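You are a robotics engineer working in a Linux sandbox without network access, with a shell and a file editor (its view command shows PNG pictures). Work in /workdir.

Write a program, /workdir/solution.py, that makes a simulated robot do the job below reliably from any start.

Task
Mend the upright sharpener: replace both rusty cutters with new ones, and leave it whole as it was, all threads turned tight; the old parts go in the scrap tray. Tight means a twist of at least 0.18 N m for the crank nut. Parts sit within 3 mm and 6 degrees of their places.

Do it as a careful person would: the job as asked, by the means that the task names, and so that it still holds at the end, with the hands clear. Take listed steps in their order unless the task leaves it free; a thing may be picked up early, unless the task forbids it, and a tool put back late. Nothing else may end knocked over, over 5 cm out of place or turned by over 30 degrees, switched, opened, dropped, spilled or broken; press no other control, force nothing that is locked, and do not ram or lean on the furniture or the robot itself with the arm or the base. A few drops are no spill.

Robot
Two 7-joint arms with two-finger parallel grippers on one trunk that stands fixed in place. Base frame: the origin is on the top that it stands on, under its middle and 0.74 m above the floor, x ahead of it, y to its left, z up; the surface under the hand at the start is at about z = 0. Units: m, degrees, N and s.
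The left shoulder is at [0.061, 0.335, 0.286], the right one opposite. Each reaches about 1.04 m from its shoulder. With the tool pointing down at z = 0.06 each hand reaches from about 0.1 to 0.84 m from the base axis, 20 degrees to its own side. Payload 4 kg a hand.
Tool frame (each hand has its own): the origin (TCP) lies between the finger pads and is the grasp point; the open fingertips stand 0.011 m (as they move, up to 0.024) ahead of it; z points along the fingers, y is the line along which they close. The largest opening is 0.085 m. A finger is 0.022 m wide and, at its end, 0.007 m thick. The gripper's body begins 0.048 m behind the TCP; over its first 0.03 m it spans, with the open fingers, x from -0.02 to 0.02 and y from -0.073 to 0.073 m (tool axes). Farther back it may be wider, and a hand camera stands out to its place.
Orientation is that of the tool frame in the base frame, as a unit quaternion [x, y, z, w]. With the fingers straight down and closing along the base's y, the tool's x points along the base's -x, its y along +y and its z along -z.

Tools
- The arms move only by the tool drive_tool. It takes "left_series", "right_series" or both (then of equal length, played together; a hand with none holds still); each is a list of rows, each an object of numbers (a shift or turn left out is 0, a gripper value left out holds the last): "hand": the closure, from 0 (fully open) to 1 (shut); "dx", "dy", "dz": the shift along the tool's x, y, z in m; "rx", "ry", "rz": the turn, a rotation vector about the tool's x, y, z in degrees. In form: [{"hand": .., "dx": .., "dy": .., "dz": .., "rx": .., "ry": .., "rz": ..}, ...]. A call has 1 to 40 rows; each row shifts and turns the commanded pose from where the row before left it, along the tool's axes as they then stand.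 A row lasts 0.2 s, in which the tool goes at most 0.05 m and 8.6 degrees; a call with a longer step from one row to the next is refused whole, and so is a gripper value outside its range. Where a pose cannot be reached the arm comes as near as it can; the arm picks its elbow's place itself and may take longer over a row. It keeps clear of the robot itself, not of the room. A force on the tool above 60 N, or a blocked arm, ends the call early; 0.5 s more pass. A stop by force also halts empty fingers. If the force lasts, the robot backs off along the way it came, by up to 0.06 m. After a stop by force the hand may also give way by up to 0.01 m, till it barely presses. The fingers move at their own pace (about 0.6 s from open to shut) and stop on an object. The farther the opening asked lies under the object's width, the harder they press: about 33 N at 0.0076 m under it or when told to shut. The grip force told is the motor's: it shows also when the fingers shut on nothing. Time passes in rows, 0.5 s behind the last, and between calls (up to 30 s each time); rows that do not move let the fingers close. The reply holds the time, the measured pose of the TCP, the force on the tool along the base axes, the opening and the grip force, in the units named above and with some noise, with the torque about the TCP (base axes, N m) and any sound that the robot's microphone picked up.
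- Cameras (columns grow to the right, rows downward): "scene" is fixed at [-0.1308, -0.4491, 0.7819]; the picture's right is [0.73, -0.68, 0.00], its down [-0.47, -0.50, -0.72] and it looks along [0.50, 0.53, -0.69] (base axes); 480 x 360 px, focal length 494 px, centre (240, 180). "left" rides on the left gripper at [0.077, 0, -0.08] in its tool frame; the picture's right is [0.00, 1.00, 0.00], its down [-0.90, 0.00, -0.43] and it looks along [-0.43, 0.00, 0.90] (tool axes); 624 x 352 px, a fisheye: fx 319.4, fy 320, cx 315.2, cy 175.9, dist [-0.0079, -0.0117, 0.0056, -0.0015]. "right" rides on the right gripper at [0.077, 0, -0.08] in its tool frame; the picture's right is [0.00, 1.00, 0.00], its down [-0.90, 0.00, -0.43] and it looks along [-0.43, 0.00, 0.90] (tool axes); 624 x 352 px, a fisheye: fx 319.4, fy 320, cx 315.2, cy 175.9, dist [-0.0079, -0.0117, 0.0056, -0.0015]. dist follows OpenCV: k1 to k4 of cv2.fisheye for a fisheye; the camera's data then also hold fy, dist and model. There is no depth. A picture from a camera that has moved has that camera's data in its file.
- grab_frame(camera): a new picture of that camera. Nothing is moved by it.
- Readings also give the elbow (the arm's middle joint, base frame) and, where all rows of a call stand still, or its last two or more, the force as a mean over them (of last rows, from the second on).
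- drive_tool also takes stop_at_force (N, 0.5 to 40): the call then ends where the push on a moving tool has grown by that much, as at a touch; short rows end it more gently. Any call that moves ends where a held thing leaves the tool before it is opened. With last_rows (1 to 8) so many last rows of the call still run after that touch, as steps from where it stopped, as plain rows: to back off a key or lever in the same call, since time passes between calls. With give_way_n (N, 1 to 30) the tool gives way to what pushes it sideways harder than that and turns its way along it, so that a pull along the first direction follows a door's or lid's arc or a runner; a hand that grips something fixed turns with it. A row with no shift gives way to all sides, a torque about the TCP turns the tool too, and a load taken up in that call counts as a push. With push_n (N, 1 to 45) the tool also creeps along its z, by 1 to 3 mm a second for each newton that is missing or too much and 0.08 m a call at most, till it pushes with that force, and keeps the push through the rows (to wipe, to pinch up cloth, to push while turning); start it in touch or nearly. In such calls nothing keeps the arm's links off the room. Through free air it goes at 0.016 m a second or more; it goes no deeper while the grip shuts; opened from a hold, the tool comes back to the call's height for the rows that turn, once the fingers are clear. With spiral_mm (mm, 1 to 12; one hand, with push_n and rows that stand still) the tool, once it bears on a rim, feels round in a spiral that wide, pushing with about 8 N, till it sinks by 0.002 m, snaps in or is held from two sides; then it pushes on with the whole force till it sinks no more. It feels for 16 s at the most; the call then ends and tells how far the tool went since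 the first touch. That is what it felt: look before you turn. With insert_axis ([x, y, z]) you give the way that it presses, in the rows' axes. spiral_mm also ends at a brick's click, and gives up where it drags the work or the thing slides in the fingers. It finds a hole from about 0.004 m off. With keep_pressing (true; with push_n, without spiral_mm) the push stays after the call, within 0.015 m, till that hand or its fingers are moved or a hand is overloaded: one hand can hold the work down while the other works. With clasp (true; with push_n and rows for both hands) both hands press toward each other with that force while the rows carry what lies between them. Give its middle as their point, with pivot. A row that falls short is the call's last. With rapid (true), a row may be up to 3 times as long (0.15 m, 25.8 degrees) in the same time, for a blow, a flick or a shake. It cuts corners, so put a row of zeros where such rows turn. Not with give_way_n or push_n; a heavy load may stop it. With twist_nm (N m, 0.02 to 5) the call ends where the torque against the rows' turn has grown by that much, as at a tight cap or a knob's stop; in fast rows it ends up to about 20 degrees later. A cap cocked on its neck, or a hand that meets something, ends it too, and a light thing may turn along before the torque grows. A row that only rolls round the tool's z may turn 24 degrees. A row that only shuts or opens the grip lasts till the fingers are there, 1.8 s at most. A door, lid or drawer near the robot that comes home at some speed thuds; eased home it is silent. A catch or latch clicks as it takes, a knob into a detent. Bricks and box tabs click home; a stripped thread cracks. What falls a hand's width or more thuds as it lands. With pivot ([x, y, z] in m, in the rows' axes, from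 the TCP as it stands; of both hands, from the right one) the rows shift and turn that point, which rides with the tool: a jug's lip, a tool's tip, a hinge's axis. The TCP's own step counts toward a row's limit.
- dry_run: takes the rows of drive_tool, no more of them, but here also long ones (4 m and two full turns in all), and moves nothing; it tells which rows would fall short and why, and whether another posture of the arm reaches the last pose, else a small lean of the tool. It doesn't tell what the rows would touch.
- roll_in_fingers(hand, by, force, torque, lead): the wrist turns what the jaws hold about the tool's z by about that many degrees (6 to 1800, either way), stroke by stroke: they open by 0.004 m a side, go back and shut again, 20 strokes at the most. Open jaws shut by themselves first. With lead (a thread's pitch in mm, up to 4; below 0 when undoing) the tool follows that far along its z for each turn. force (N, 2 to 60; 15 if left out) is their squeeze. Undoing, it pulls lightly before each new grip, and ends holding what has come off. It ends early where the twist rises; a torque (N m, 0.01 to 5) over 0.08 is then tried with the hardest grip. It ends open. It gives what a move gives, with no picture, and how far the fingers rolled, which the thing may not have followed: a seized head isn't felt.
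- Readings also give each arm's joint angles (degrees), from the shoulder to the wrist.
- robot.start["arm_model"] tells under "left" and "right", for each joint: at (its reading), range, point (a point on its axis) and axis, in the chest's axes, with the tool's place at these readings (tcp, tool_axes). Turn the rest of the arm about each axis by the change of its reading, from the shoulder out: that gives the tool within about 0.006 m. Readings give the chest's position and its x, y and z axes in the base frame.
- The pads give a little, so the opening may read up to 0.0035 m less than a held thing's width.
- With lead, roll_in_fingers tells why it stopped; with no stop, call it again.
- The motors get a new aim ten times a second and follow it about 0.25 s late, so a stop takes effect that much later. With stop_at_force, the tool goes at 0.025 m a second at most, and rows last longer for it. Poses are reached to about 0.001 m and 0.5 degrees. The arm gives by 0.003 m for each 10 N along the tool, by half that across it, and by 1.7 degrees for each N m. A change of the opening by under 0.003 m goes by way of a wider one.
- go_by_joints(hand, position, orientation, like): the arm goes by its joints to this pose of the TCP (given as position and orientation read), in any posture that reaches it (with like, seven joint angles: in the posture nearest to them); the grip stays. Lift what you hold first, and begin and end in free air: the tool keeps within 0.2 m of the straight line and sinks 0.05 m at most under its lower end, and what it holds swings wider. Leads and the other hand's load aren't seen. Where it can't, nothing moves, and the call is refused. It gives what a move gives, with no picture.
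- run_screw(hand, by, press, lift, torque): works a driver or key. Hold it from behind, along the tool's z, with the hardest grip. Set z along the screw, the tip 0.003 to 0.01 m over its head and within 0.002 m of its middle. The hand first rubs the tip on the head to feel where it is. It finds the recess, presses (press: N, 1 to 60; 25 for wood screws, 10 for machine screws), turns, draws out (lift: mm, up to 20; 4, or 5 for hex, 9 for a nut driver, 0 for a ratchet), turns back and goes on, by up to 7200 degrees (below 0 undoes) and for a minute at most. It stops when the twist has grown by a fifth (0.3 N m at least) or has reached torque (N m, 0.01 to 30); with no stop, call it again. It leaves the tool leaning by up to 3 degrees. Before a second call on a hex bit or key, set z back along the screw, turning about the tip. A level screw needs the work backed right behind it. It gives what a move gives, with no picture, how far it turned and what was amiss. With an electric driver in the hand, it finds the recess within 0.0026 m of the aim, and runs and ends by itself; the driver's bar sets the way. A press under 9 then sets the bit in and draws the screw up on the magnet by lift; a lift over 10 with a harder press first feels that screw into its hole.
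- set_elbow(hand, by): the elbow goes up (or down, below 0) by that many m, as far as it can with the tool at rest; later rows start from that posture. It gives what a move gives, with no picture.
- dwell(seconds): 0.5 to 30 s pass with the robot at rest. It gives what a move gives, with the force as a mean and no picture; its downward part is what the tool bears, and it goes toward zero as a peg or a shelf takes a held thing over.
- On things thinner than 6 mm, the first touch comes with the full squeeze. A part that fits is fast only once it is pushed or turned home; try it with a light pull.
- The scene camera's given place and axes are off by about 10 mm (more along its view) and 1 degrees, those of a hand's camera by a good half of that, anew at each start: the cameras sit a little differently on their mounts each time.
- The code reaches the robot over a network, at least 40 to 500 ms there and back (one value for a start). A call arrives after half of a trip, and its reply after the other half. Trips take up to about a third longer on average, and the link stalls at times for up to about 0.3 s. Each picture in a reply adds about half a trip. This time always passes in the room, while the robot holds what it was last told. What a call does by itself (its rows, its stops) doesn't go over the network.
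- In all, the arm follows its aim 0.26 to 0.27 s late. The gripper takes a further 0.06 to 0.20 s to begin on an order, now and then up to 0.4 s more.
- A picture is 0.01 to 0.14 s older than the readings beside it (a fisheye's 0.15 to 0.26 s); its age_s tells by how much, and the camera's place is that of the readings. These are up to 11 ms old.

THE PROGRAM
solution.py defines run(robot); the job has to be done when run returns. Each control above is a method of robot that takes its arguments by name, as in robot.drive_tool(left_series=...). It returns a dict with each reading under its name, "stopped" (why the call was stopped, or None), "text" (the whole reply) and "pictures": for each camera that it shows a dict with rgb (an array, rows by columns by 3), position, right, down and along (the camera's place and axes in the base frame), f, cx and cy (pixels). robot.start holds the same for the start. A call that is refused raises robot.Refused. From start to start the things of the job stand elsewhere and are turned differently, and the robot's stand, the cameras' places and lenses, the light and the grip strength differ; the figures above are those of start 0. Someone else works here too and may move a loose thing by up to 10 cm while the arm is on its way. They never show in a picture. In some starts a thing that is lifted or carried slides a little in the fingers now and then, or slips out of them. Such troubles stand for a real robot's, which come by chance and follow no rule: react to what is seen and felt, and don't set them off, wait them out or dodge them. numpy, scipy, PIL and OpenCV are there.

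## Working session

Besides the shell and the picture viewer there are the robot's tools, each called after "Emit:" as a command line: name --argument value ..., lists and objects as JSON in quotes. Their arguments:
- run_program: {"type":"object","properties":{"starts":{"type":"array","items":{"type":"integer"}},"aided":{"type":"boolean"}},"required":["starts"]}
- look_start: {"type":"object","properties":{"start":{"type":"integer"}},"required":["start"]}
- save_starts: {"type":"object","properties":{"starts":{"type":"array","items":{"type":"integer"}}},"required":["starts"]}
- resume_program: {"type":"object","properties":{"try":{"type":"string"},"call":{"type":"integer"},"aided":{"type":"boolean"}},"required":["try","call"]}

Start 0 reads:
clock: 0.0
left_position: [0.3577, 0.1162, 0.3859]
left_orientation: [0.0, 1.0, 0.0, 0.0]
left_contact_force: [0.3, 0.2, -0.3]
left_wrist_torque: [0.0, 0.0, 0.02]
left_grip_width: 0.0855
left_gripper_force: 0.0
left_joint angles: [15.2, 8.4, -24.2, 83.7, 3.4, 88.6, 140.8]
left_elbow: [0.1192, 0.3186, 0.7029]
right_position: [0.3884, -0.2466, 0.3689]
right_orientation: [0.001, 1.0, 0.0, 0.001]
right_contact_force: [0.4, 0.0, -0.2]
right_wrist_torque: [0.0, 0.02, 0.01]
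right_grip_width: 0.0852
right_gripper_force: 0.0
right_joint angles: [-49.3, 21.1, -87.7, 90.0, 21.1, 89.1, 141.4]
right_elbow: [0.1428, -0.4467, 0.6796]
chest position: [0.0002, -0.0, 0.2859]
chest axes: [[1.0, -0.0002, 0.0], [0.0002, 1.0, 0.0], [0.0, 0.0, 1.0]]
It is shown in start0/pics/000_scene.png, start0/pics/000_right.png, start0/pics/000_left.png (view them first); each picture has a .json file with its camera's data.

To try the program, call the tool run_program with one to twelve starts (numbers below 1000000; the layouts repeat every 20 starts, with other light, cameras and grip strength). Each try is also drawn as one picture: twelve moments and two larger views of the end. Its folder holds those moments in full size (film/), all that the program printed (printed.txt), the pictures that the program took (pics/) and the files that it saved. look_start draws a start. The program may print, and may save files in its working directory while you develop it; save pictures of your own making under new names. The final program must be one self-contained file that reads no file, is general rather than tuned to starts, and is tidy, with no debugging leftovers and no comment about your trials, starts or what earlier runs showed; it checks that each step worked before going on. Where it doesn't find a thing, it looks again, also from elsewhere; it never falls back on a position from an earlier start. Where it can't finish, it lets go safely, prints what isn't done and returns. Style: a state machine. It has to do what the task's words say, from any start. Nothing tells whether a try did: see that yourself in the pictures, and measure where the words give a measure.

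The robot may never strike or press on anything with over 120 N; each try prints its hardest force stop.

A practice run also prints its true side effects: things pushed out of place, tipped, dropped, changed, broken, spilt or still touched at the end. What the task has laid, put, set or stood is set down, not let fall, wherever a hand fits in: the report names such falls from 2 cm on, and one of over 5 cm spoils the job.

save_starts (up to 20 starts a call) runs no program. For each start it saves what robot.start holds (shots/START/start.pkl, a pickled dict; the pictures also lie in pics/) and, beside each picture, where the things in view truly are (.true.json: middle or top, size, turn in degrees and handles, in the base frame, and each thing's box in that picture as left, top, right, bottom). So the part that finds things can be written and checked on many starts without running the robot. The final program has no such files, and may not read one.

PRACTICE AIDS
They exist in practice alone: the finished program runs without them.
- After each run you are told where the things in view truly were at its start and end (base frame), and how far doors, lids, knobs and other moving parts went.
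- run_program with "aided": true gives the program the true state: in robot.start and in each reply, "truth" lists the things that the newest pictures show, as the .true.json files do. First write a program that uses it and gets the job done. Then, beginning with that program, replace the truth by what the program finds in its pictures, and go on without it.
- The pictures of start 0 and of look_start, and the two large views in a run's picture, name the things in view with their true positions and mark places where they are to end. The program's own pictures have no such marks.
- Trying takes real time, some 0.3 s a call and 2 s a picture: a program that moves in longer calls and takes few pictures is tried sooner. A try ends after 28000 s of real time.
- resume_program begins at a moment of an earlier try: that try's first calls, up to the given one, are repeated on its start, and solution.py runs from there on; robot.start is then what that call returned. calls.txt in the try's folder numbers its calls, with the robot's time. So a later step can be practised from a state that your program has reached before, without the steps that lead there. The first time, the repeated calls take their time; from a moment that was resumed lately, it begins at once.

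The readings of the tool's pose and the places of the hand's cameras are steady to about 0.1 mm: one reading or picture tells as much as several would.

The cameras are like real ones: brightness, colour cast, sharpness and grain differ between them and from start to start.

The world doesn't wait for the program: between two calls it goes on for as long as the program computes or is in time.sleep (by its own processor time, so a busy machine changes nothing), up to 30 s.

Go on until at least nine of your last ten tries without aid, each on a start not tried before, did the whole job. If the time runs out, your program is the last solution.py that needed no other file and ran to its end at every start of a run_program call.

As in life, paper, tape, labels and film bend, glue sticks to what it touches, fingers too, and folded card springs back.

```bash
cd /workdir; ls -laR . | head -60; nproc; free -g; python3 -c "import cv2, numpy, scipy; print(cv2.__version__, numpy.__version__, scipy.__version__)"; pip list 2>/dev/null | head -60
```

```text
.:
total 16
drwxr-xr-x  4 agent agent 4096 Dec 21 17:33 .
drwxr-xr-x 22 root  root  4096 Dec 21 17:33 ..
drwxr-xr-x  2 agent agent 4096 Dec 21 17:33 pics
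drwxr-xr-x  3 agent agent 4096 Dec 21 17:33 start0

./pics:
total 8
drwxr-xr-x 2 agent agent 4096 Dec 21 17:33 .
drwxr-xr-x 4 agent agent 4096 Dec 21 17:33 ..

./start0:
total 12
drwxr-xr-x 3 agent agent 4096 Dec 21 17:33 .
drwxr-xr-x 4 agent agent 4096 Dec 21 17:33 ..
drwxr-xr-x 2 agent agent 4096 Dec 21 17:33 pics

./start0/pics:
total 876
drwxr-xr-x 2 agent agent   4096 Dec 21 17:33 .
drwxr-xr-x 3 agent agent   4096 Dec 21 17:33 ..
-rw-r--r-- 1 agent agent    273 Jan  1  1970 000_left.json
-rw-r--r-- 1 agent agent 309018 Jan  1  1970 000_left.png
-rw-r--r-- 1 agent agent    274 Jan  1  1970 000_right.json
-rw-r--r-- 1 agent agent 281405 Jan  1  1970 000_right.png
-rw-r--r-- 1 agent agent    200 Jan  1  1970 000_scene.json
-rw-r--r-- 1 agent agent 281060 Jan  1  1970 000_scene.png
2
               total        used        free      shared  buff/cache   available
Mem:               3           0           3           0           0           3
Swap:              0           0           0
4.12.0 2.3.5 1.16.1
```

View /workdir/start0/pics/000_scene.png

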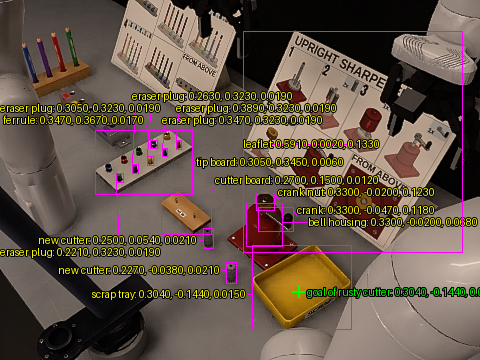

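View /workdir/start0/pics/000_right.png

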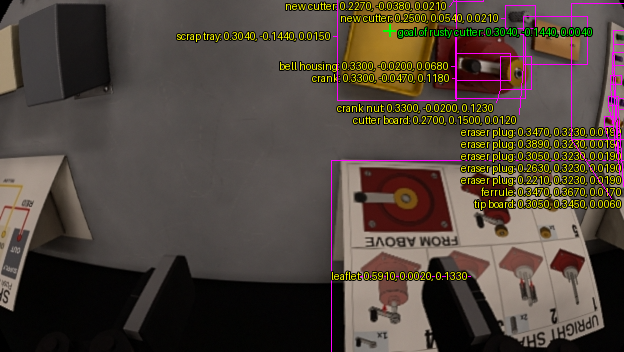

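View /workdir/start0/pics/000_left.png

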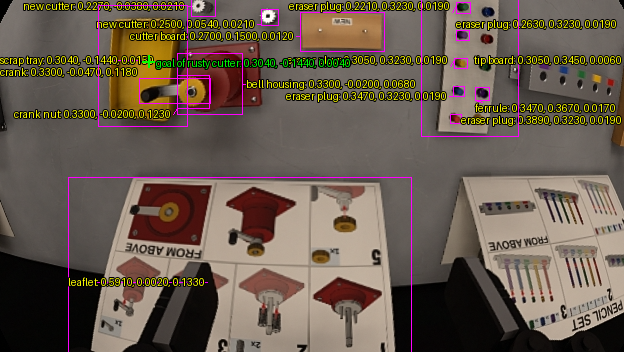

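Emit:
save_starts --starts '[0,1,2,3,4,5,6,7,8,9,10,11,12,13,14,15,16,17,18,19]'

```text
shots/0: start.pkl, pics/000_scene.true.json, pics/000_right.true.json, pics/000_left.true.json
shots/1: start.pkl, pics/000_scene.true.json, pics/000_right.true.json, pics/000_left.true.json
shots/2: start.pkl, pics/000_scene.true.json, pics/000_right.true.json, pics/000_left.true.json
shots/3: start.pkl, pics/000_scene.true.json, pics/000_right.true.json, pics/000_left.true.json
shots/4: start.pkl, pics/000_scene.true.json, pics/000_right.true.json, pics/000_left.true.json
shots/5: start.pkl, pics/000_scene.true.json, pics/000_right.true.json, pics/000_left.true.json
shots/6: start.pkl, pics/000_scene.true.json, pics/000_right.true.json, pics/000_left.true.json
shots/7: start.pkl, pics/000_scene.true.json, pics/000_right.true.json, pics/000_left.true.json
shots/8: start.pkl, pics/000_scene.true.json, pics/000_right.true.json, pics/000_left.true.json
shots/9: start.pkl, pics/000_scene.true.json, pics/000_right.true.json, pics/000_left.true.json
shots/10: start.pkl, pics/000_scene.true.json, pics/000_right.true.json, pics/000_left.true.json
shots/11: start.pkl, pics/000_scene.true.json, pics/000_right.true.json, pics/000_left.true.json
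shots/12: start.pkl, pics/000_scene.true.json, pics/000_right.true.json, pics/000_left.true.json
shots/13: start.pkl, pics/000_scene.true.json, pics/000_right.true.json, pics/000_left.true.json
shots/14: start.pkl, pics/000_scene.true.json, pics/000_right.true.json, pics/000_left.true.json
shots/15: start.pkl, pics/000_scene.true.json, pics/000_right.true.json, pics/000_left.true.json
shots/16: start.pkl, pics/000_scene.true.json, pics/000_right.true.json, pics/000_left.true.json
shots/17: start.pkl, pics/000_scene.true.json, pics/000_right.true.json, pics/000_left.true.json
shots/18: start.pkl, pics/000_scene.true.json, pics/000_right.true.json, pics/000_left.true.json
shots/19: start.pkl, pics/000_scene.true.json, pics/000_right.true.json, pics/000_left.true.json
```

```bash
cd /workdir; cat shots/0/pics/000_scene.true.json; echo; python3 -c "
import pickle
d=pickle.load(open('shots/0/start.pkl','rb'))
for k,v in d.items():
    if k=='pictures':
        for c,p in v.items(): print(c,{a:(b if a!='rgb' else b.shape) for a,b in p.items()})
    else: print(k,repr(v))
"
python3 -c "
import cv2
for c in ['scene','left','right']:
    im=cv2.imread(f'shots/0/pics/000_{c}.png'); cv2.imwrite(f'/tmp/{c}.png',cv2.resize(im,None,fx=2.5,fy=2.5,interpolation=cv2.INTER_CUBIC))
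"
```

```text
{"time_s": 0.0, "things": [{"name": "new cutter", "centre": [0.25, 0.054, 0.021], "size": [0.018, 0.018, 0.042], "yaw": -86.0, "tilt": 0, "foot_top_z": [0.0, 0.042], "box": [203, 228, 213, 248]}, {"name": "new cutter", "centre": [0.227, -0.038, 0.021], "size": [0.018, 0.018, 0.042], "yaw": 19.0, "tilt": 0, "foot_top_z": [0.0, 0.042], "box": [226, 262, 236, 283]}, {"name": "bell housing", "centre": [0.33, -0.02, 0.068], "size": [0.066, 0.066, 0.068], "yaw": -90.0, "tilt": 0, "foot_top_z": [0.034, 0.102], "box": [246, 203, 282, 246]}, {"name": "crank", "centre": [0.33, -0.047, 0.118], "size": [0.078, 0.023, 0.031], "yaw": -90.0, "tilt": 0, "foot_top_z": [0.102, 0.133], "box": [258, 207, 293, 231]}, {"name": "crank nut", "centre": [0.33, -0.02, 0.123], "size": [0.032, 0.032, 0.015], "yaw": -90.0, "tilt": 0, "foot_top_z": [0.116, 0.131], "box": [256, 193, 274, 210]}, {"name": "scrap tray", "top": [0.304, -0.144, 0.004], "size": [0.144, 0.104], "yaw": -10.0}, {"name": "scrap tray", "centre": [0.304, -0.144, 0.015], "size": [0.15, 0.11, 0.03], "yaw": -10.0, "tilt": 0, "foot_top_z": [0.0, 0.03], "box": [252, 245, 351, 329]}, {"name": "cutter board", "centre": [0.27, 0.15, 0.012], "size": [0.11, 0.05, 0.024], "yaw": -90.0, "tilt": 0, "foot_top_z": [0.0, 0.024], "box": [161, 191, 211, 234]}, {"name": "leaflet", "centre": [0.591, 0.002, 0.133], "size": [0.42, 0.193, 0.265], "yaw": -92.0, "tilt": 0, "foot_top_z": [0.0, 0.265], "box": [243, 31, 462, 252]}, {"name": "eraser plug", "centre": [0.347, 0.323, 0.019], "size": [0.011, 0.011, 0.021], "yaw": -90.0, "tilt": 0, "foot_top_z": [0.008, 0.029], "box": [162, 148, 167, 156]}, {"name": "eraser plug", "centre": [0.389, 0.323, 0.019], "size": [0.011, 0.011, 0.021], "yaw": -90.0, "tilt": 0, "foot_top_z": [0.008, 0.029], "box":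 [176, 140, 181, 149]}, {"name": "eraser plug", "centre": [0.305, 0.323, 0.019], "size": [0.011, 0.011, 0.021], "yaw": -90.0, "tilt": 0, "foot_top_z": [0.008, 0.029], "box": [147, 156, 153, 165]}, {"name": "eraser plug", "centre": [0.263, 0.323, 0.019], "size": [0.011, 0.011, 0.021], "yaw": -90.0, "tilt": 0, "foot_top_z": [0.008, 0.029], "box": [132, 164, 138, 173]}, {"name": "eraser plug", "centre": [0.221, 0.323, 0.019], "size": [0.011, 0.011, 0.021], "yaw": -90.0, "tilt": 0, "foot_top_z": [0.008, 0.029], "box": [116, 173, 123, 182]}, {"name": "ferrule", "centre": [0.347, 0.367, 0.017], "size": [0.014, 0.014, 0.018], "yaw": -90.0, "tilt": 0, "foot_top_z": [0.008, 0.026], "box": [150, 140, 157, 148]}, {"name": "tip board", "centre": [0.305, 0.345, 0.006], "size": [0.09, 0.216, 0.012], "yaw": -90.0, "tilt": 0, "foot_top_z": [0.0, 0.012], "box": [95, 130, 192, 194]}]}
stopped None
text 'clock: 0.0\nleft_position: [0.3577, 0.1162, 0.3859]\nleft_orientation: [0.0, 1.0, 0.0, 0.0]\nleft_contact_force: [0.3, 0.2, -0.3]\nleft_wrist_torque: [0.0, 0.0, 0.02]\nleft_grip_width: 0.0855\nleft_gripper_force: 0.0\nleft_joint angles: [15.2, 8.4, -24.2, 83.7, 3.4, 88.6, 140.8]\nleft_elbow: [0.1192, 0.3186, 0.7029]\nright_position: [0.3884, -0.2466, 0.3689]\nright_orientation: [0.001, 1.0, 0.0, 0.001]\nright_contact_force: [0.4, 0.0, -0.2]\nright_wrist_torque: [0.0, 0.02, 0.01]\nright_grip_width: 0.0852\nright_gripper_force: 0.0\nright_joint angles: [-49.3, 21.1, -87.7, 90.0, 21.1, 89.1, 141.4]\nright_elbow: [0.1428, -0.4467, 0.6796]\nchest position: [0.0002, -0.0, 0.2859]\nchest axes: [[1.0, -0.0002, 0.0], [0.0002, 1.0, 0.0], [0.0, 0.0, 1.0]]'
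clock 0.0
left_position [0.3577, 0.1162, 0.3859]
left_orientation [0.0, 1.0, 0.0, 0.0]
left_contact_force [0.3, 0.2, -0.3]
left_wrist_torque [0.0, 0.0, 0.02]
left_grip_width 0.0855
left_gripper_force 0.0
left_joint angles [15.2, 8.4, -24.2, 83.7, 3.4, 88.6, 140.8]
left_elbow [0.1192, 0.3186, 0.7029]
right_position [0.3884, -0.2466, 0.3689]
right_orientation [0.001, 1.0, 0.0, 0.001]
right_contact_force [0.4, 0.0, -0.2]
right_wrist_torque [0.0, 0.02, 0.01]
right_grip_width 0.0852
right_gripper_force 0.0
right_joint angles [-49.3, 21.1, -87.7, 90.0, 21.1, 89.1, 141.4]
right_elbow [0.1428, -0.4467, 0.6796]
chest position [0.0002, -0.0, 0.2859]
chest axes [[1.0, -0.0002, 0.0], [0.0002, 1.0, 0.0], [0.0, 0.0, 1.0]]
scene {'position': array([-0.1308, -0.4491,  0.7819]), 'right': array([ 0.7286, -0.6849,  0.    ]), 'down': array([-0.4724, -0.5025, -0.7241]), 'along': array([ 0.4959,  0.5276, -0.6897]), 'f': 494.5, 'cx': 240.0, 'cy': 180.0, 'age_s': 0.113, 'rgb': (360, 480, 3)}
right {'position': array([ 0.3116, -0.2466,  0.448 ]), 'right': array([2.7e-03, 1.0e+00, 7.0e-04]), 'down': array([ 0.9014, -0.0027,  0.4329]), 'along': array([ 4.329e-01, -5.000e-04, -9.014e-01]), 'f': 319.4, 'cx': 315.2, 'cy': 175.9, 'fy': 320.0, 'dist': array([-0.0079, -0.0117,  0.0056, -0.0015]), 'model': 'fisheye', 'age_s': 0.174, 'rgb': (352, 624, 3)}
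left {'position': array([0.2809, 0.1167, 0.4659]), 'right': array([ 2.1e-03,  1.0e+00, -3.0e-04]), 'down': array([ 0.902 , -0.0018,  0.4317]), 'along': array([ 0.4317, -0.0012, -0.902 ]), 'f': 319.4, 'cx': 315.2, 'cy': 175.9, 'fy': 320.0, 'dist': array([-0.0079, -0.0117,  0.0056, -0.0015]), 'model': 'fisheye', 'age_s': 0.181, 'rgb': (352, 624, 3)}
arm_model {'left': {'at': [15.2, 8.41, -24.16, 83.67, 3.43, 88.64, 140.8], 'range': [[-175.0, 175.0], [-126.0, 126.0], [-175.0, 175.0], [2.0, 145.0], [-175.0, 175.0], [-117.0, 117.0], [-175.0, 175.0]], 'point': [[0.06, 0.33, -0.1283], [0.0614, 0.3352, 0.0], [0.0928, 0.3333, 0.2082], [0.1184, 0.3203, 0.4167], [0.2759, 0.1836, 0.4121], [0.3578, 0.1165, 0.4096], [0.3577, 0.1164, 0.2422]], 'axis': [[0.0, 0.0, -1.0], [0.2622, 0.965, 0.0], [0.1411, -0.0384, 0.9892], [0.63, 0.7743, -0.0599], [0.7746, -0.632, -0.0236], [0.6322, 0.7748, 0.0], [0.0001, 0.0, -1.0]], 'slides': [False, False, False, False, False, False, False], 'tcp': [0.3577, 0.1164, 0.1001], 'tool_axes': [[-1.0, 0.0003, -0.0001], [0.0003, 1.0, -0.0001], [0.0001, 0.0, -1.0]]}, 'right': {'at': [-49.33, 21.06, -87.7, 90.03, 21.06, 89.06, 141.41], 'range': [[-175.0, 175.0], [-126.0, 126.0], [-175.0, 175.0], [2.0, 145.0], [-175.0, 175.0], [-117.0, 117.0], [-175.0, 175.0]], 'point': [[0.06, -0.33, -0.1283], [0.0559, -0.3335, 0.0], [0.1003, -0.395, 0.1964], [0.1459, -0.4476, 0.395], [0.3053, -0.3131, 0.3942], [0.388, -0.247, 0.3926], [0.3882, -0.2468, 0.2252]], 'axis': [[0.0, 0.0, 1.0], [0.7585, 0.6517, 0.0], [-0.2341, 0.2725, -0.9332], [-0.5772, 0.7334, 0.359], [-0.7822, -0.6229, 0.0148], [-0.6229, 0.7823, -0.0003], [-0.0015, -0.0008, 1.0]], 'slides': [False, False, False, False, False, False, False], 'tcp': [0.3884, -0.2466, 0.0831], 'tool_axes': [[-1.0, 0.001, -0.0015], [0.001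, 1.0, 0.0008], [0.0015, 0.0008, -1.0]]}}
```

View /tmp/scene.png

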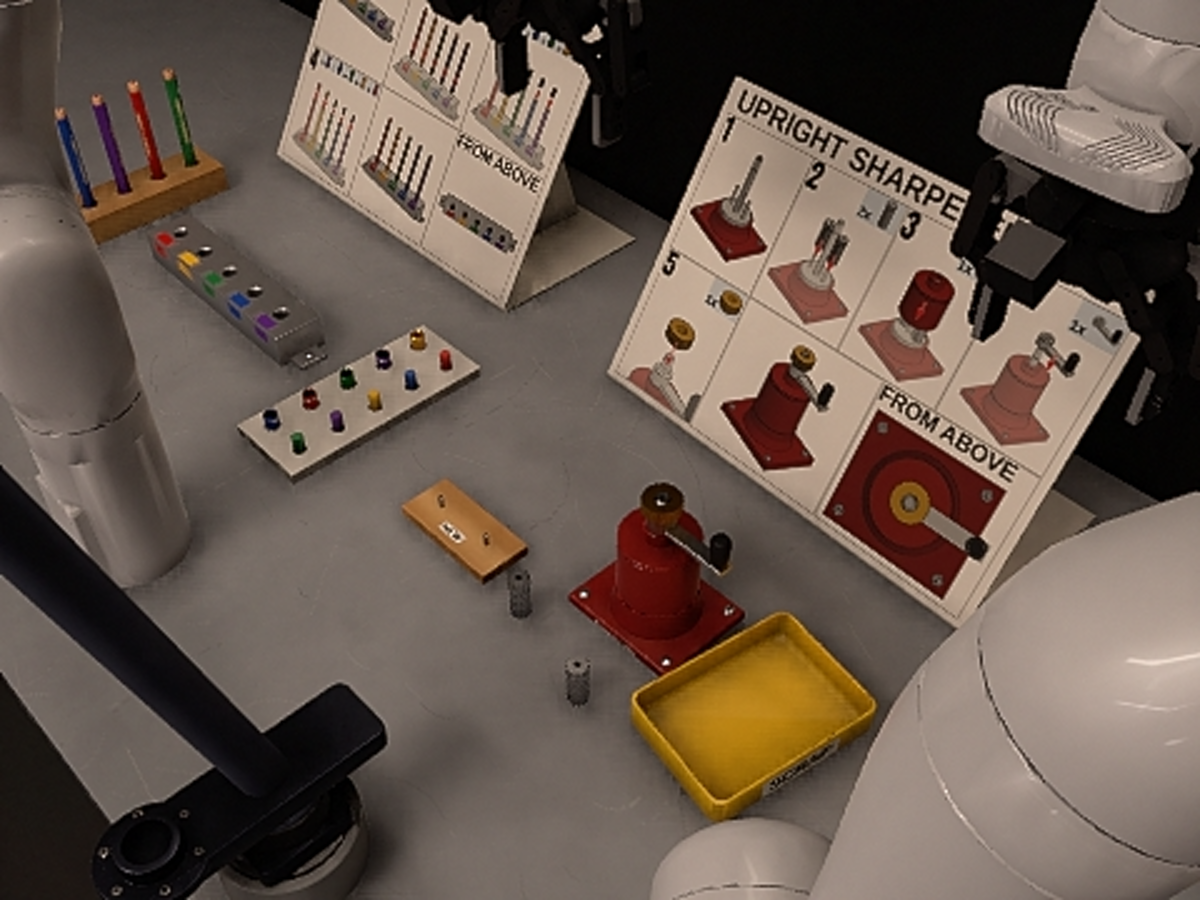

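View /tmp/left.png

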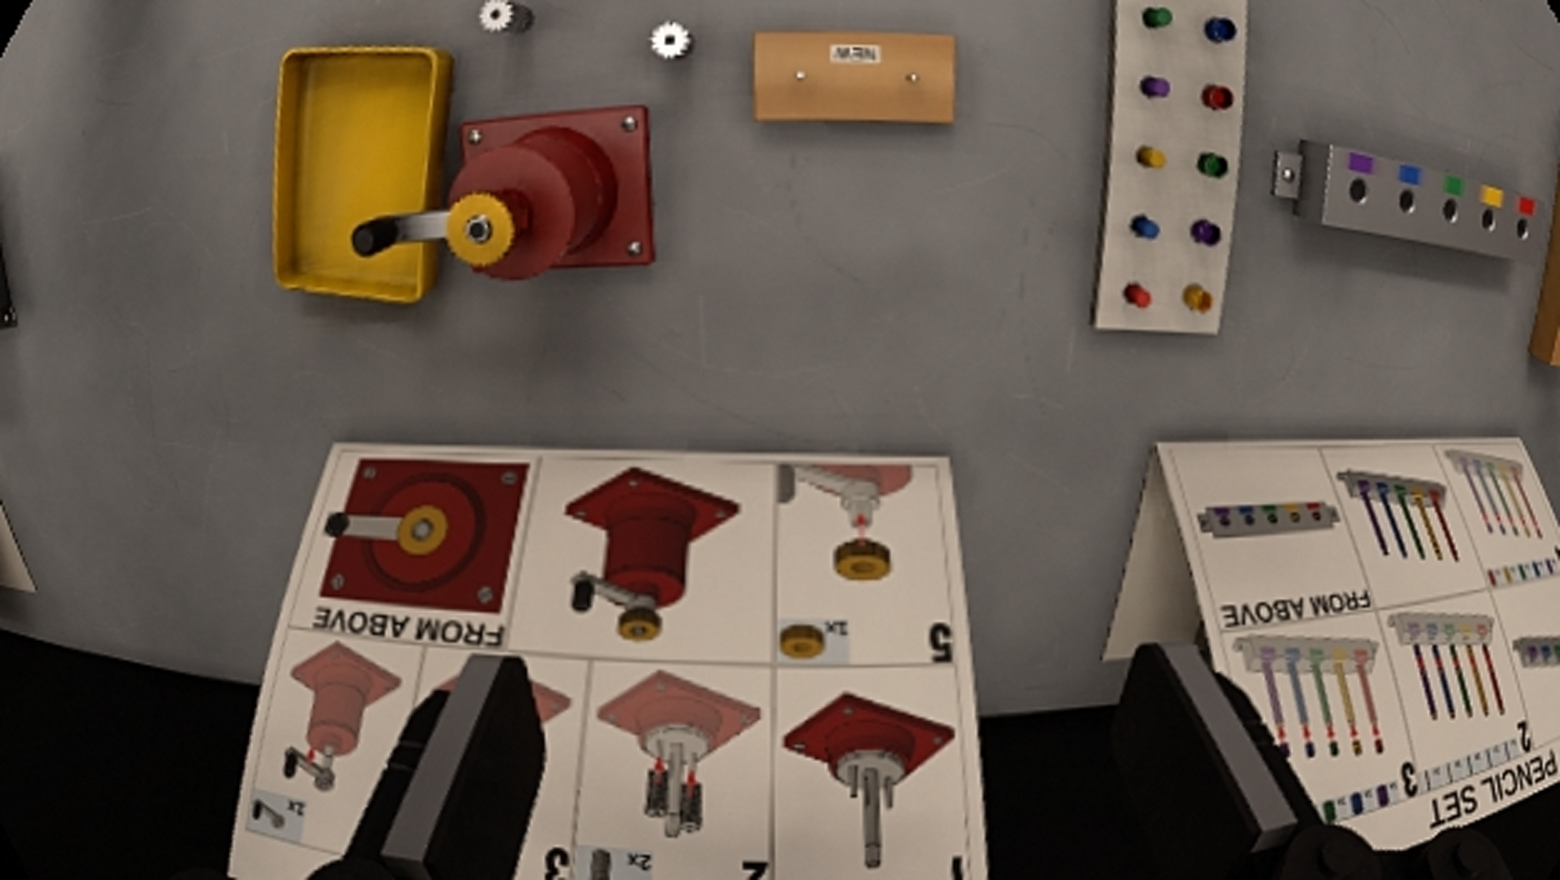

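```bash
cd /workdir; python3 -c "
import json,pickle
for s in range(20):
    seen={}
    for c in ['scene','left','right']:
        for t in json.load(open(f'shots/{s}/pics/000_{c}.true.json'))['things']:
            if 'centre' in t: seen[(t['name'],tuple(t['centre']))]=t
    d=pickle.load(open(f'shots/{s}/start.pkl','rb'))
    print('---',s,d['left_position'],d['right_position'],d['chest position'], d['pictures']['scene']['position'], d['pictures']['scene']['f'],d['pictures']['left']['f'])
    for (n,c),t in seen.items():
        if n in ('eraser plug','ferrule'): continue
        print('  ',n,c,t['size'],t['yaw'],t['tilt'],t['foot_top_z'])
"
python3 -c "
import cv2,numpy as np
for k in range(2):
    ims=[cv2.imread(f'shots/{s}/pics/000_scene.png') for s in range(10*k,10*k+10)]
    for i,im in enumerate(ims): cv2.putText(im,str(10*k+i),(5,25),0,0.9,(0,255,0),2)
    ims+= [np.zeros_like(ims[0])]*2
    cv2.imwrite(f'/tmp/m{k}.png',np.vstack([np.hstack(ims[r*4:r*4+4]) for r in range(3)]))
"
```

```text
--- 0 [0.3577, 0.1162, 0.3859] [0.3884, -0.2466, 0.3689] [0.0002, -0.0, 0.2859] [-0.1308 -0.4491  0.7819] 494.5 319.4
   new cutter (0.25, 0.054, 0.021) [0.018, 0.018, 0.042] -86.0 0 [0.0, 0.042]
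   new cutter (0.227, -0.038, 0.021) [0.018, 0.018, 0.042] 19.0 0 [0.0, 0.042]
   bell housing (0.33, -0.02, 0.068) [0.066, 0.066, 0.068] -90.0 0 [0.034, 0.102]
   crank (0.33, -0.047, 0.118) [0.078, 0.023, 0.031] -90.0 0 [0.102, 0.133]
   crank nut (0.33, -0.02, 0.123) [0.032, 0.032, 0.015] -90.0 0 [0.116, 0.131]
   scrap tray (0.304, -0.144, 0.015) [0.15, 0.11, 0.03] -10.0 0 [0.0, 0.03]
   cutter board (0.27, 0.15, 0.012) [0.11, 0.05, 0.024] -90.0 0 [0.0, 0.024]
   leaflet (0.591, 0.002, 0.133) [0.42, 0.193, 0.265] -92.0 0 [0.0, 0.265]
   tip board (0.305, 0.345, 0.006) [0.09, 0.216, 0.012] -90.0 0 [0.0, 0.012]
--- 1 [0.3654, 0.0892, 0.3529] [0.381, -0.2583, 0.3475] [0.0, -0.0001, 0.2859] [-0.1221 -0.6603  1.061 ] 494.5 319.4
   new cutter (0.352, -0.139, 0.021) [0.018, 0.018, 0.042] 73.0 0 [0.0, 0.042]
   new cutter (0.345, 0.172, 0.009) [0.018, 0.018, 0.042] 86.0 89 [-0.004, 0.021]
   bell housing (0.33, -0.02, 0.068) [0.066, 0.066, 0.068] -90.0 0 [0.034, 0.102]
   crank (0.33, -0.047, 0.118) [0.078, 0.023, 0.031] -90.0 0 [0.102, 0.133]
   crank nut (0.33, -0.02, 0.123) [0.032, 0.032, 0.015] -90.0 0 [0.116, 0.131]
   leaflet (0.555, -0.055, 0.133) [0.42, 0.193, 0.265] -95.0 0 [0.0, 0.265]
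   scrap tray (0.27, -0.265, 0.015) [0.15, 0.11, 0.03] -90.0 0 [0.0, 0.03]
   cutter board (0.393, 0.173, 0.012) [0.11, 0.05, 0.024] -80.0 0 [0.0, 0.024]
   tip board (0.305, 0.345, 0.006) [0.09, 0.216, 0.012] -90.0 0 [0.0, 0.012]
--- 2 [0.3477, 0.1434, 0.3929] [0.3582, -0.115, 0.3786] [-0.0001, -0.0, 0.2859] [-0.0552 -1.0906  1.2742] 494.5 319.4
   new cutter (0.183, 0.246, 0.021) [0.018, 0.018, 0.042] 118.0 0 [0.0, 0.042]
   new cutter (0.354, -0.048, 0.009) [0.018, 0.018, 0.042] 4.0 89 [-0.001, 0.018]
   bell housing (0.33, 0.03, 0.068) [0.066, 0.066, 0.068] -90.0 0 [0.034, 0.102]
   crank (0.33, 0.003, 0.118) [0.078, 0.023, 0.031] -90.0 0 [0.102, 0.133]
   crank nut (0.33, 0.03, 0.123) [0.032, 0.032, 0.015] -90.0 0 [0.116, 0.131]
   leaflet (0.578, 0.084, 0.133) [0.42, 0.193, 0.265] -79.0 0 [0.0, 0.265]
   scrap tray (0.27, -0.215, 0.015) [0.15, 0.11, 0.03] -90.0 0 [0.0, 0.03]
   cutter board (0.27, 0.2, 0.012) [0.11, 0.05, 0.024] -90.0 0 [0.0, 0.024]
--- 3 [0.3693, 0.072, 0.3496] [0.4056, -0.2163, 0.3505] [0.0, 0.0, 0.2857] [-0.0904 -0.4821  0.8103] 435.5 319.4
   new cutter (0.306, 0.215, 0.021) [0.018, 0.018, 0.042] -146.0 0 [0.0, 0.042]
   new cutter (0.236, 0.189, 0.021) [0.018, 0.018, 0.042] -109.0 0 [0.0, 0.042]
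   bell housing (0.33, -0.07, 0.068) [0.066, 0.066, 0.068] -90.0 0 [0.034, 0.102]
   crank (0.33, -0.097, 0.118) [0.078, 0.023, 0.031] -90.0 0 [0.102, 0.133]
   crank nut (0.33, -0.07, 0.123) [0.032, 0.032, 0.015] -90.0 0 [0.116, 0.131]
   cutter board (0.27, 0.1, 0.012) [0.11, 0.05, 0.024] -90.0 0 [0.0, 0.024]
   leaflet (0.606, -0.006, 0.133) [0.42, 0.193, 0.265] -90.0 0 [0.0, 0.265]
   scrap tray (0.27, -0.315, 0.015) [0.15, 0.11, 0.03] -90.0 0 [0.0, 0.03]
   tip board (0.305, 0.295, 0.006) [0.09, 0.216, 0.012] -90.0 0 [0.0, 0.012]
--- 4 [0.3522, 0.1321, 0.4107] [0.4094, -0.2096, 0.3425] [0.0001, -0.0001, 0.2857] [-0.1544  0.2849  0.8724] 421.5 319.4
   new cutter (0.231, 0.256, 0.021) [0.018, 0.018, 0.042] 174.0 0 [0.0, 0.042]
   new cutter (0.203, -0.006, 0.021) [0.018, 0.018, 0.042] 166.0 0 [0.0, 0.042]
   bell housing (0.33, -0.02, 0.068) [0.066, 0.066, 0.068] -90.0 0 [0.034, 0.102]
   crank (0.33, -0.047, 0.118) [0.078, 0.023, 0.031] -90.0 0 [0.102, 0.133]
   crank nut (0.33, -0.02, 0.123) [0.032, 0.032, 0.015] -90.0 0 [0.116, 0.131]
   leaflet (0.533, -0.112, 0.133) [0.42, 0.193, 0.265] -74.0 0 [0.0, 0.265]
   scrap tray (0.27, -0.265, 0.015) [0.15, 0.11, 0.03] -90.0 0 [0.0, 0.03]
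   cutter board (0.27, 0.15, 0.012) [0.11, 0.05, 0.024] -90.0 0 [0.0, 0.024]
--- 5 [0.3425, 0.1556, 0.4175] [0.4254, -0.1751, 0.3501] [-0.0, -0.0002, 0.2859] [-0.432  -1.0077  1.2674] 494.5 319.4
   new cutter (0.178, 0.077, 0.021) [0.018, 0.018, 0.042] 135.0 0 [0.0, 0.042]
   new cutter (0.323, 0.163, 0.021) [0.018, 0.018, 0.042] -49.0 0 [0.0, 0.042]
   bell housing (0.28, 0.03, 0.068) [0.066, 0.066, 0.068] -90.0 0 [0.034, 0.102]
   crank (0.28, 0.003, 0.118) [0.078, 0.023, 0.031] -90.0 0 [0.102, 0.133]
   crank nut (0.28, 0.03, 0.123) [0.032, 0.032, 0.015] -90.0 0 [0.116, 0.131]
   leaflet (0.544, 0.087, 0.133) [0.42, 0.193, 0.265] -83.0 0 [0.0, 0.265]
   scrap tray (0.22, -0.215, 0.015) [0.15, 0.11, 0.03] -90.0 0 [0.0, 0.03]
   cutter board (0.22, 0.2, 0.012) [0.11, 0.05, 0.024] -90.0 0 [0.0, 0.024]
--- 6 [0.3622, 0.1018, 0.3532] [0.3938, -0.2375, 0.3685] [-0.0001, 0.0001, 0.2857] [-0.1079  0.3865  0.7686] 409.7 319.4
   new cutter (0.251, 0.194, 0.021) [0.018, 0.018, 0.042] 47.0 0 [0.0, 0.042]
   new cutter (0.175, 0.082, 0.021) [0.018, 0.018, 0.042] 33.0 0 [0.0, 0.042]
   bell housing (0.28, -0.02, 0.068) [0.066, 0.066, 0.068] -90.0 0 [0.034, 0.102]
   crank (0.28, -0.047, 0.118) [0.078, 0.023, 0.031] -90.0 0 [0.102, 0.133]
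   crank nut (0.28, -0.02, 0.123) [0.032, 0.032, 0.015] -90.0 0 [0.116, 0.131]
   leaflet (0.556, -0.082, 0.133) [0.42, 0.193, 0.265] -89.0 0 [0.0, 0.265]
   cutter board (0.217, 0.174, 0.012) [0.11, 0.05, 0.024] -59.0 0 [0.0, 0.024]
   scrap tray (0.22, -0.265, 0.015) [0.15, 0.11, 0.03] -90.0 0 [0.0, 0.03]
   tip board (0.255, 0.345, 0.006) [0.09, 0.216, 0.012] -90.0 0 [0.0, 0.012]
--- 7 [0.542, -0.0368, 0.3302] [0.4122, -0.4724, 0.3607] [0.0002, -0.0001, 0.2857] [-0.569   0.3703  0.8222] 494.5 319.4
   new cutter (0.162, 0.013, 0.021) [0.018, 0.018, 0.042] 47.0 0 [0.0, 0.042]
   new cutter (0.184, -0.101, 0.021) [0.018, 0.018, 0.042] 41.0 0 [0.0, 0.042]
   bell housing (0.28, -0.07, 0.068) [0.066, 0.066, 0.068] -90.0 0 [0.034, 0.102]
   crank (0.28, -0.097, 0.118) [0.078, 0.023, 0.031] -90.0 0 [0.102, 0.133]
   crank nut (0.28, -0.07, 0.123) [0.032, 0.032, 0.015] -90.0 0 [0.116, 0.131]
   leaflet (0.504, -0.106, 0.133) [0.42, 0.193, 0.265] -83.0 0 [0.0, 0.265]
   scrap tray (0.22, -0.315, 0.015) [0.15, 0.11, 0.03] -90.0 0 [0.0, 0.03]
--- 8 [0.5427, -0.0254, 0.3272] [0.3901, -0.4626, 0.4114] [-0.0001, 0.0001, 0.2859] [-0.168   0.3351  0.6155] 424.2 319.4
   new cutter (0.318, 0.096, 0.021) [0.018, 0.018, 0.042] -136.0 0 [0.0, 0.042]
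   new cutter (0.34, -0.273, 0.021) [0.018, 0.018, 0.042] 105.0 0 [0.0, 0.042]
   bell housing (0.33, -0.17, 0.068) [0.066, 0.066, 0.068] -90.0 0 [0.034, 0.102]
   crank (0.33, -0.197, 0.118) [0.078, 0.023, 0.031] -90.0 0 [0.102, 0.133]
   crank nut (0.33, -0.17, 0.123) [0.032, 0.032, 0.015] -90.0 0 [0.116, 0.131]
   leaflet (0.512, -0.299, 0.133) [0.42, 0.193, 0.265] -92.0 0 [0.0, 0.265]
   cutter board (0.27, 0.0, 0.012) [0.11, 0.05, 0.024] -90.0 0 [0.0, 0.024]
   scrap tray (0.27, -0.415, 0.015) [0.15, 0.11, 0.03] -90.0 0 [0.0, 0.03]
--- 9 [0.5432, -0.0147, 0.2932] [0.5184, -0.4384, 0.3185] [-0.0002, 0.0, 0.286] [-0.1144  0.1737  0.8337] 345.9 319.4
   new cutter (0.18, -0.097, 0.021) [0.018, 0.018, 0.042] 76.0 0 [0.0, 0.042]
   new cutter (0.173, 0.006, 0.009) [0.018, 0.018, 0.042] 3.0 89 [-0.004, 0.021]
   bell housing (0.28, -0.07, 0.068) [0.066, 0.066, 0.068] -90.0 0 [0.034, 0.102]
   crank (0.28, -0.097, 0.118) [0.078, 0.023, 0.031] -90.0 0 [0.102, 0.133]
   crank nut (0.28, -0.07, 0.123) [0.032, 0.032, 0.015] -90.0 0 [0.116, 0.131]
   leaflet (0.475, -0.164, 0.133) [0.42, 0.193, 0.265] -84.0 0 [0.0, 0.265]
   scrap tray (0.22, -0.315, 0.015) [0.15, 0.11, 0.03] -90.0 0 [0.0, 0.03]
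--- 10 [0.3849, 0.2516, 0.3557] [0.3555, -0.1226, 0.421] [-0.0, 0.0001, 0.2856] [0.1162 0.5593 0.704 ] 489.2 319.4
   new cutter (0.384, 0.143, 0.021) [0.018, 0.018, 0.042] -11.0 0 [0.0, 0.042]
   new cutter (0.422, 0.026, 0.021) [0.018, 0.018, 0.042] -13.0 0 [0.0, 0.042]
   bell housing (0.33, 0.08, 0.068) [0.066, 0.066, 0.068] -90.0 0 [0.034, 0.102]
   crank (0.33, 0.053, 0.118) [0.078, 0.023, 0.031] -90.0 0 [0.102, 0.133]
   crank nut (0.33, 0.08, 0.123) [0.032, 0.032, 0.015] -90.0 0 [0.116, 0.131]
   cutter board (0.27, 0.25, 0.012) [0.11, 0.05, 0.024] -90.0 0 [0.0, 0.024]
   tip board (0.305, 0.445, 0.006) [0.09, 0.216, 0.012] -90.0 0 [0.0, 0.012]
--- 11 [0.4577, 0.0448, 0.3873] [0.3637, -0.2816, 0.3288] [0.0002, -0.0001, 0.2858] [-0.1056  0.2472  0.8106] 458.4 319.4
   new cutter (0.27, 0.119, 0.021) [0.018, 0.018, 0.042] -34.0 0 [0.0, 0.042]
   new cutter (0.346, 0.085, 0.021) [0.018, 0.018, 0.042] -71.0 0 [0.0, 0.042]
   bell housing (0.28, -0.07, 0.068) [0.066, 0.066, 0.068] -90.0 0 [0.034, 0.102]
   crank (0.28, -0.097, 0.118) [0.078, 0.023, 0.031] -90.0 0 [0.102, 0.133]
   crank nut (0.28, -0.07, 0.123) [0.032, 0.032, 0.015] -90.0 0 [0.116, 0.131]
   leaflet (0.511, 0.029, 0.133) [0.42, 0.193, 0.265] -84.0 0 [0.0, 0.265]
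   scrap tray (0.22, -0.315, 0.015) [0.15, 0.11, 0.03] -90.0 0 [0.0, 0.03]
--- 12 [0.3466, 0.1463, 0.4114] [0.3427, -0.1555, 0.3995] [-0.0001, -0.0002, 0.2858] [-0.0196 -0.0783  0.939 ] 494.5 319.4
   new cutter (0.325, 0.099, 0.021) [0.018, 0.018, 0.042] 21.0 0 [0.0, 0.042]
   new cutter (0.332, 0.145, 0.021) [0.018, 0.018, 0.042] -29.0 0 [0.0, 0.042]
   bell housing (0.33, 0.03, 0.068) [0.066, 0.066, 0.068] -90.0 0 [0.034, 0.102]
   crank (0.33, 0.003, 0.118) [0.078, 0.023, 0.031] -90.0 0 [0.102, 0.133]
   crank nut (0.33, 0.03, 0.123) [0.032, 0.032, 0.015] -90.0 0 [0.116, 0.131]
   leaflet (0.498, 0.06, 0.133) [0.42, 0.193, 0.265] -92.0 0 [0.0, 0.265]
   scrap tray (0.27, -0.215, 0.015) [0.15, 0.11, 0.03] -90.0 0 [0.0, 0.03]
   cutter board (0.27, 0.2, 0.012) [0.11, 0.05, 0.024] -90.0 0 [0.0, 0.024]
--- 13 [0.4298, 0.1639, 0.3234] [0.4812, -0.2526, 0.321] [0.0001, 0.0, 0.2858] [-0.199   0.3455  0.7774] 457.8 319.4
   new cutter (0.193, 0.155, 0.021) [0.018, 0.018, 0.042] -136.0 0 [0.0, 0.042]
   new cutter (0.309, 0.266, 0.021) [0.018, 0.018, 0.042] 154.0 0 [0.0, 0.042]
   bell housing (0.33, -0.02, 0.068) [0.066, 0.066, 0.068] -90.0 0 [0.034, 0.102]
   crank (0.33, -0.047, 0.118) [0.078, 0.023, 0.031] -90.0 0 [0.102, 0.133]
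   crank nut (0.33, -0.02, 0.123) [0.032, 0.032, 0.015] -90.0 0 [0.116, 0.131]
   leaflet (0.561, -0.004, 0.133) [0.42, 0.193, 0.265] -75.0 0 [0.0, 0.265]
   cutter board (0.27, 0.15, 0.012) [0.11, 0.05, 0.024] -90.0 0 [0.0, 0.024]
   scrap tray (0.27, -0.265, 0.015) [0.15, 0.11, 0.03] -90.0 0 [0.0, 0.03]
   tip board (0.305, 0.345, 0.006) [0.09, 0.216, 0.012] -90.0 0 [0.0, 0.012]
--- 14 [0.3659, 0.0876, 0.4226] [0.4116, -0.2049, 0.3372] [-0.0002, 0.0001, 0.2859] [-0.2589  0.252   0.6533] 494.5 319.4
   new cutter (0.296, 0.061, 0.009) [0.018, 0.018, 0.042] -175.0 89 [-0.004, 0.021]
   new cutter (0.356, 0.18, 0.021) [0.018, 0.018, 0.042] -165.0 0 [0.0, 0.042]
   bell housing (0.33, -0.02, 0.068) [0.066, 0.066, 0.068] -90.0 0 [0.034, 0.102]
   crank (0.33, -0.047, 0.118) [0.078, 0.023, 0.031] -90.0 0 [0.102, 0.133]
   crank nut (0.33, -0.02, 0.123) [0.032, 0.032, 0.015] -90.0 0 [0.116, 0.131]
   scrap tray (0.27, -0.265, 0.015) [0.15, 0.11, 0.03] -90.0 0 [0.0, 0.03]
   leaflet (0.566, 0.018, 0.133) [0.42, 0.193, 0.265] -73.0 0 [0.0, 0.265]
   cutter board (0.27, 0.15, 0.012) [0.11, 0.05, 0.024] -90.0 0 [0.0, 0.024]
--- 15 [0.4827, 0.2502, 0.3295] [0.4292, -0.1649, 0.3411] [0.0001, -0.0001, 0.2859] [-0.1571  0.3332  0.7971] 467.1 319.4
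   new cutter (0.257, 0.182, 0.033) [0.018, 0.018, 0.042] 21.0 0 [0.012, 0.054]
   new cutter (0.331, 0.19, 0.021) [0.018, 0.018, 0.042] -121.0 0 [0.0, 0.042]
   bell housing (0.33, -0.02, 0.068) [0.066, 0.066, 0.068] -90.0 0 [0.034, 0.102]
   crank (0.33, -0.047, 0.118) [0.078, 0.023, 0.031] -90.0 0 [0.102, 0.133]
   crank nut (0.33, -0.02, 0.123) [0.032, 0.032, 0.015] -90.0 0 [0.116, 0.131]
   leaflet (0.598, -0.037, 0.133) [0.42, 0.193, 0.265] -82.0 0 [0.0, 0.265]
   tip board (0.305, 0.345, 0.006) [0.09, 0.216, 0.012] -90.0 0 [0.0, 0.012]
   scrap tray (0.27, -0.265, 0.015) [0.15, 0.11, 0.03] -90.0 0 [0.0, 0.03]
--- 16 [0.4591, 0.0232, 0.3689] [0.3749, -0.469, 0.3169] [0.0001, 0.0001, 0.2857] [-0.0545 -0.1121  0.9617] 445.8 319.4
   new cutter (0.248, -0.038, 0.021) [0.018, 0.018, 0.042] -84.0 0 [0.0, 0.042]
   new cutter (0.274, 0.134, 0.021) [0.018, 0.018, 0.042] -17.0 0 [0.0, 0.042]
   bell housing (0.28, -0.12, 0.068) [0.066, 0.066, 0.068] -90.0 0 [0.034, 0.102]
   crank (0.28, -0.147, 0.118) [0.078, 0.023, 0.031] -90.0 0 [0.102, 0.133]
   crank nut (0.28, -0.12, 0.123) [0.032, 0.032, 0.015] -90.0 0 [0.116, 0.131]
   leaflet (0.523, -0.058, 0.133) [0.42, 0.193, 0.265] -96.0 0 [0.0, 0.265]
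   scrap tray (0.22, -0.365, 0.015) [0.15, 0.11, 0.03] -90.0 0 [0.0, 0.03]
   cutter board (0.22, 0.05, 0.012) [0.11, 0.05, 0.024] -90.0 0 [0.0, 0.024]
--- 17 [0.5427, -0.0302, 0.3183] [0.4036, -0.4798, 0.3996] [-0.0001, -0.0002, 0.2858] [0.0073 0.291  0.7788] 367.2 319.4
   new cutter (0.266, 0.025, 0.009) [0.018, 0.018, 0.042] -74.0 89 [-0.003, 0.02]
   new cutter (0.341, 0.03, 0.021) [0.018, 0.018, 0.042] 120.0 0 [0.0, 0.042]
   bell housing (0.33, -0.17, 0.068) [0.066, 0.066, 0.068] -90.0 0 [0.034, 0.102]
   crank (0.33, -0.197, 0.118) [0.078, 0.023, 0.031] -90.0 0 [0.102, 0.133]
   crank nut (0.33, -0.17, 0.123) [0.032, 0.032, 0.015] -90.0 0 [0.116, 0.131]
   leaflet (0.551, -0.298, 0.133) [0.42, 0.193, 0.265] -98.0 0 [0.0, 0.265]
   cutter board (0.223, 0.004, 0.012) [0.11, 0.05, 0.024] -79.0 0 [0.0, 0.024]
--- 18 [0.5433, -0.0028, 0.2931] [0.4346, -0.4522, 0.3931] [-0.0001, -0.0, 0.2859] [-0.4951  0.5403  1.3582] 494.5 319.4
   new cutter (0.315, 0.008, 0.021) [0.018, 0.018, 0.042] -28.0 0 [0.0, 0.042]
   new cutter (0.184, -0.055, 0.021) [0.018, 0.018, 0.042] -13.0 0 [0.0, 0.042]
   bell housing (0.28, -0.12, 0.068) [0.066, 0.066, 0.068] -90.0 0 [0.034, 0.102]
   crank (0.28, -0.147, 0.118) [0.078, 0.023, 0.031] -90.0 0 [0.102, 0.133]
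   crank nut (0.28, -0.12, 0.123) [0.032, 0.032, 0.015] -90.0 0 [0.116, 0.131]
   leaflet (0.497, -0.165, 0.133) [0.42, 0.193, 0.265] -81.0 0 [0.0, 0.265]
   cutter board (0.22, 0.05, 0.012) [0.11, 0.05, 0.024] -90.0 0 [0.0, 0.024]
   scrap tray (0.22, -0.365, 0.015) [0.15, 0.11, 0.03] -90.0 0 [0.0, 0.03]
--- 19 [0.4053, 0.2178, 0.316] [0.4294, -0.1644, 0.3532] [0.0002, 0.0, 0.286] [-0.1838  0.3611  0.782 ] 378.2 319.4
   new cutter (0.175, 0.223, 0.021) [0.018, 0.018, 0.042] 38.0 0 [0.0, 0.042]
   new cutter (0.411, 0.134, 0.021) [0.018, 0.018, 0.042] 54.0 0 [0.0, 0.042]
   bell housing (0.33, 0.03, 0.068) [0.066, 0.066, 0.068] -90.0 0 [0.034, 0.102]
   crank (0.33, 0.003, 0.118) [0.078, 0.023, 0.031] -90.0 0 [0.102, 0.133]
   crank nut (0.33, 0.03, 0.123) [0.032, 0.032, 0.015] -90.0 0 [0.116, 0.131]
   cutter board (0.27, 0.2, 0.012) [0.11, 0.05, 0.024] -90.0 0 [0.0, 0.024]
   leaflet (0.594, -0.027, 0.133) [0.42, 0.193, 0.265] -84.0 0 [0.0, 0.265]
   tip board (0.305, 0.395, 0.006) [0.09, 0.216, 0.012] -90.0 0 [0.0, 0.012]
```

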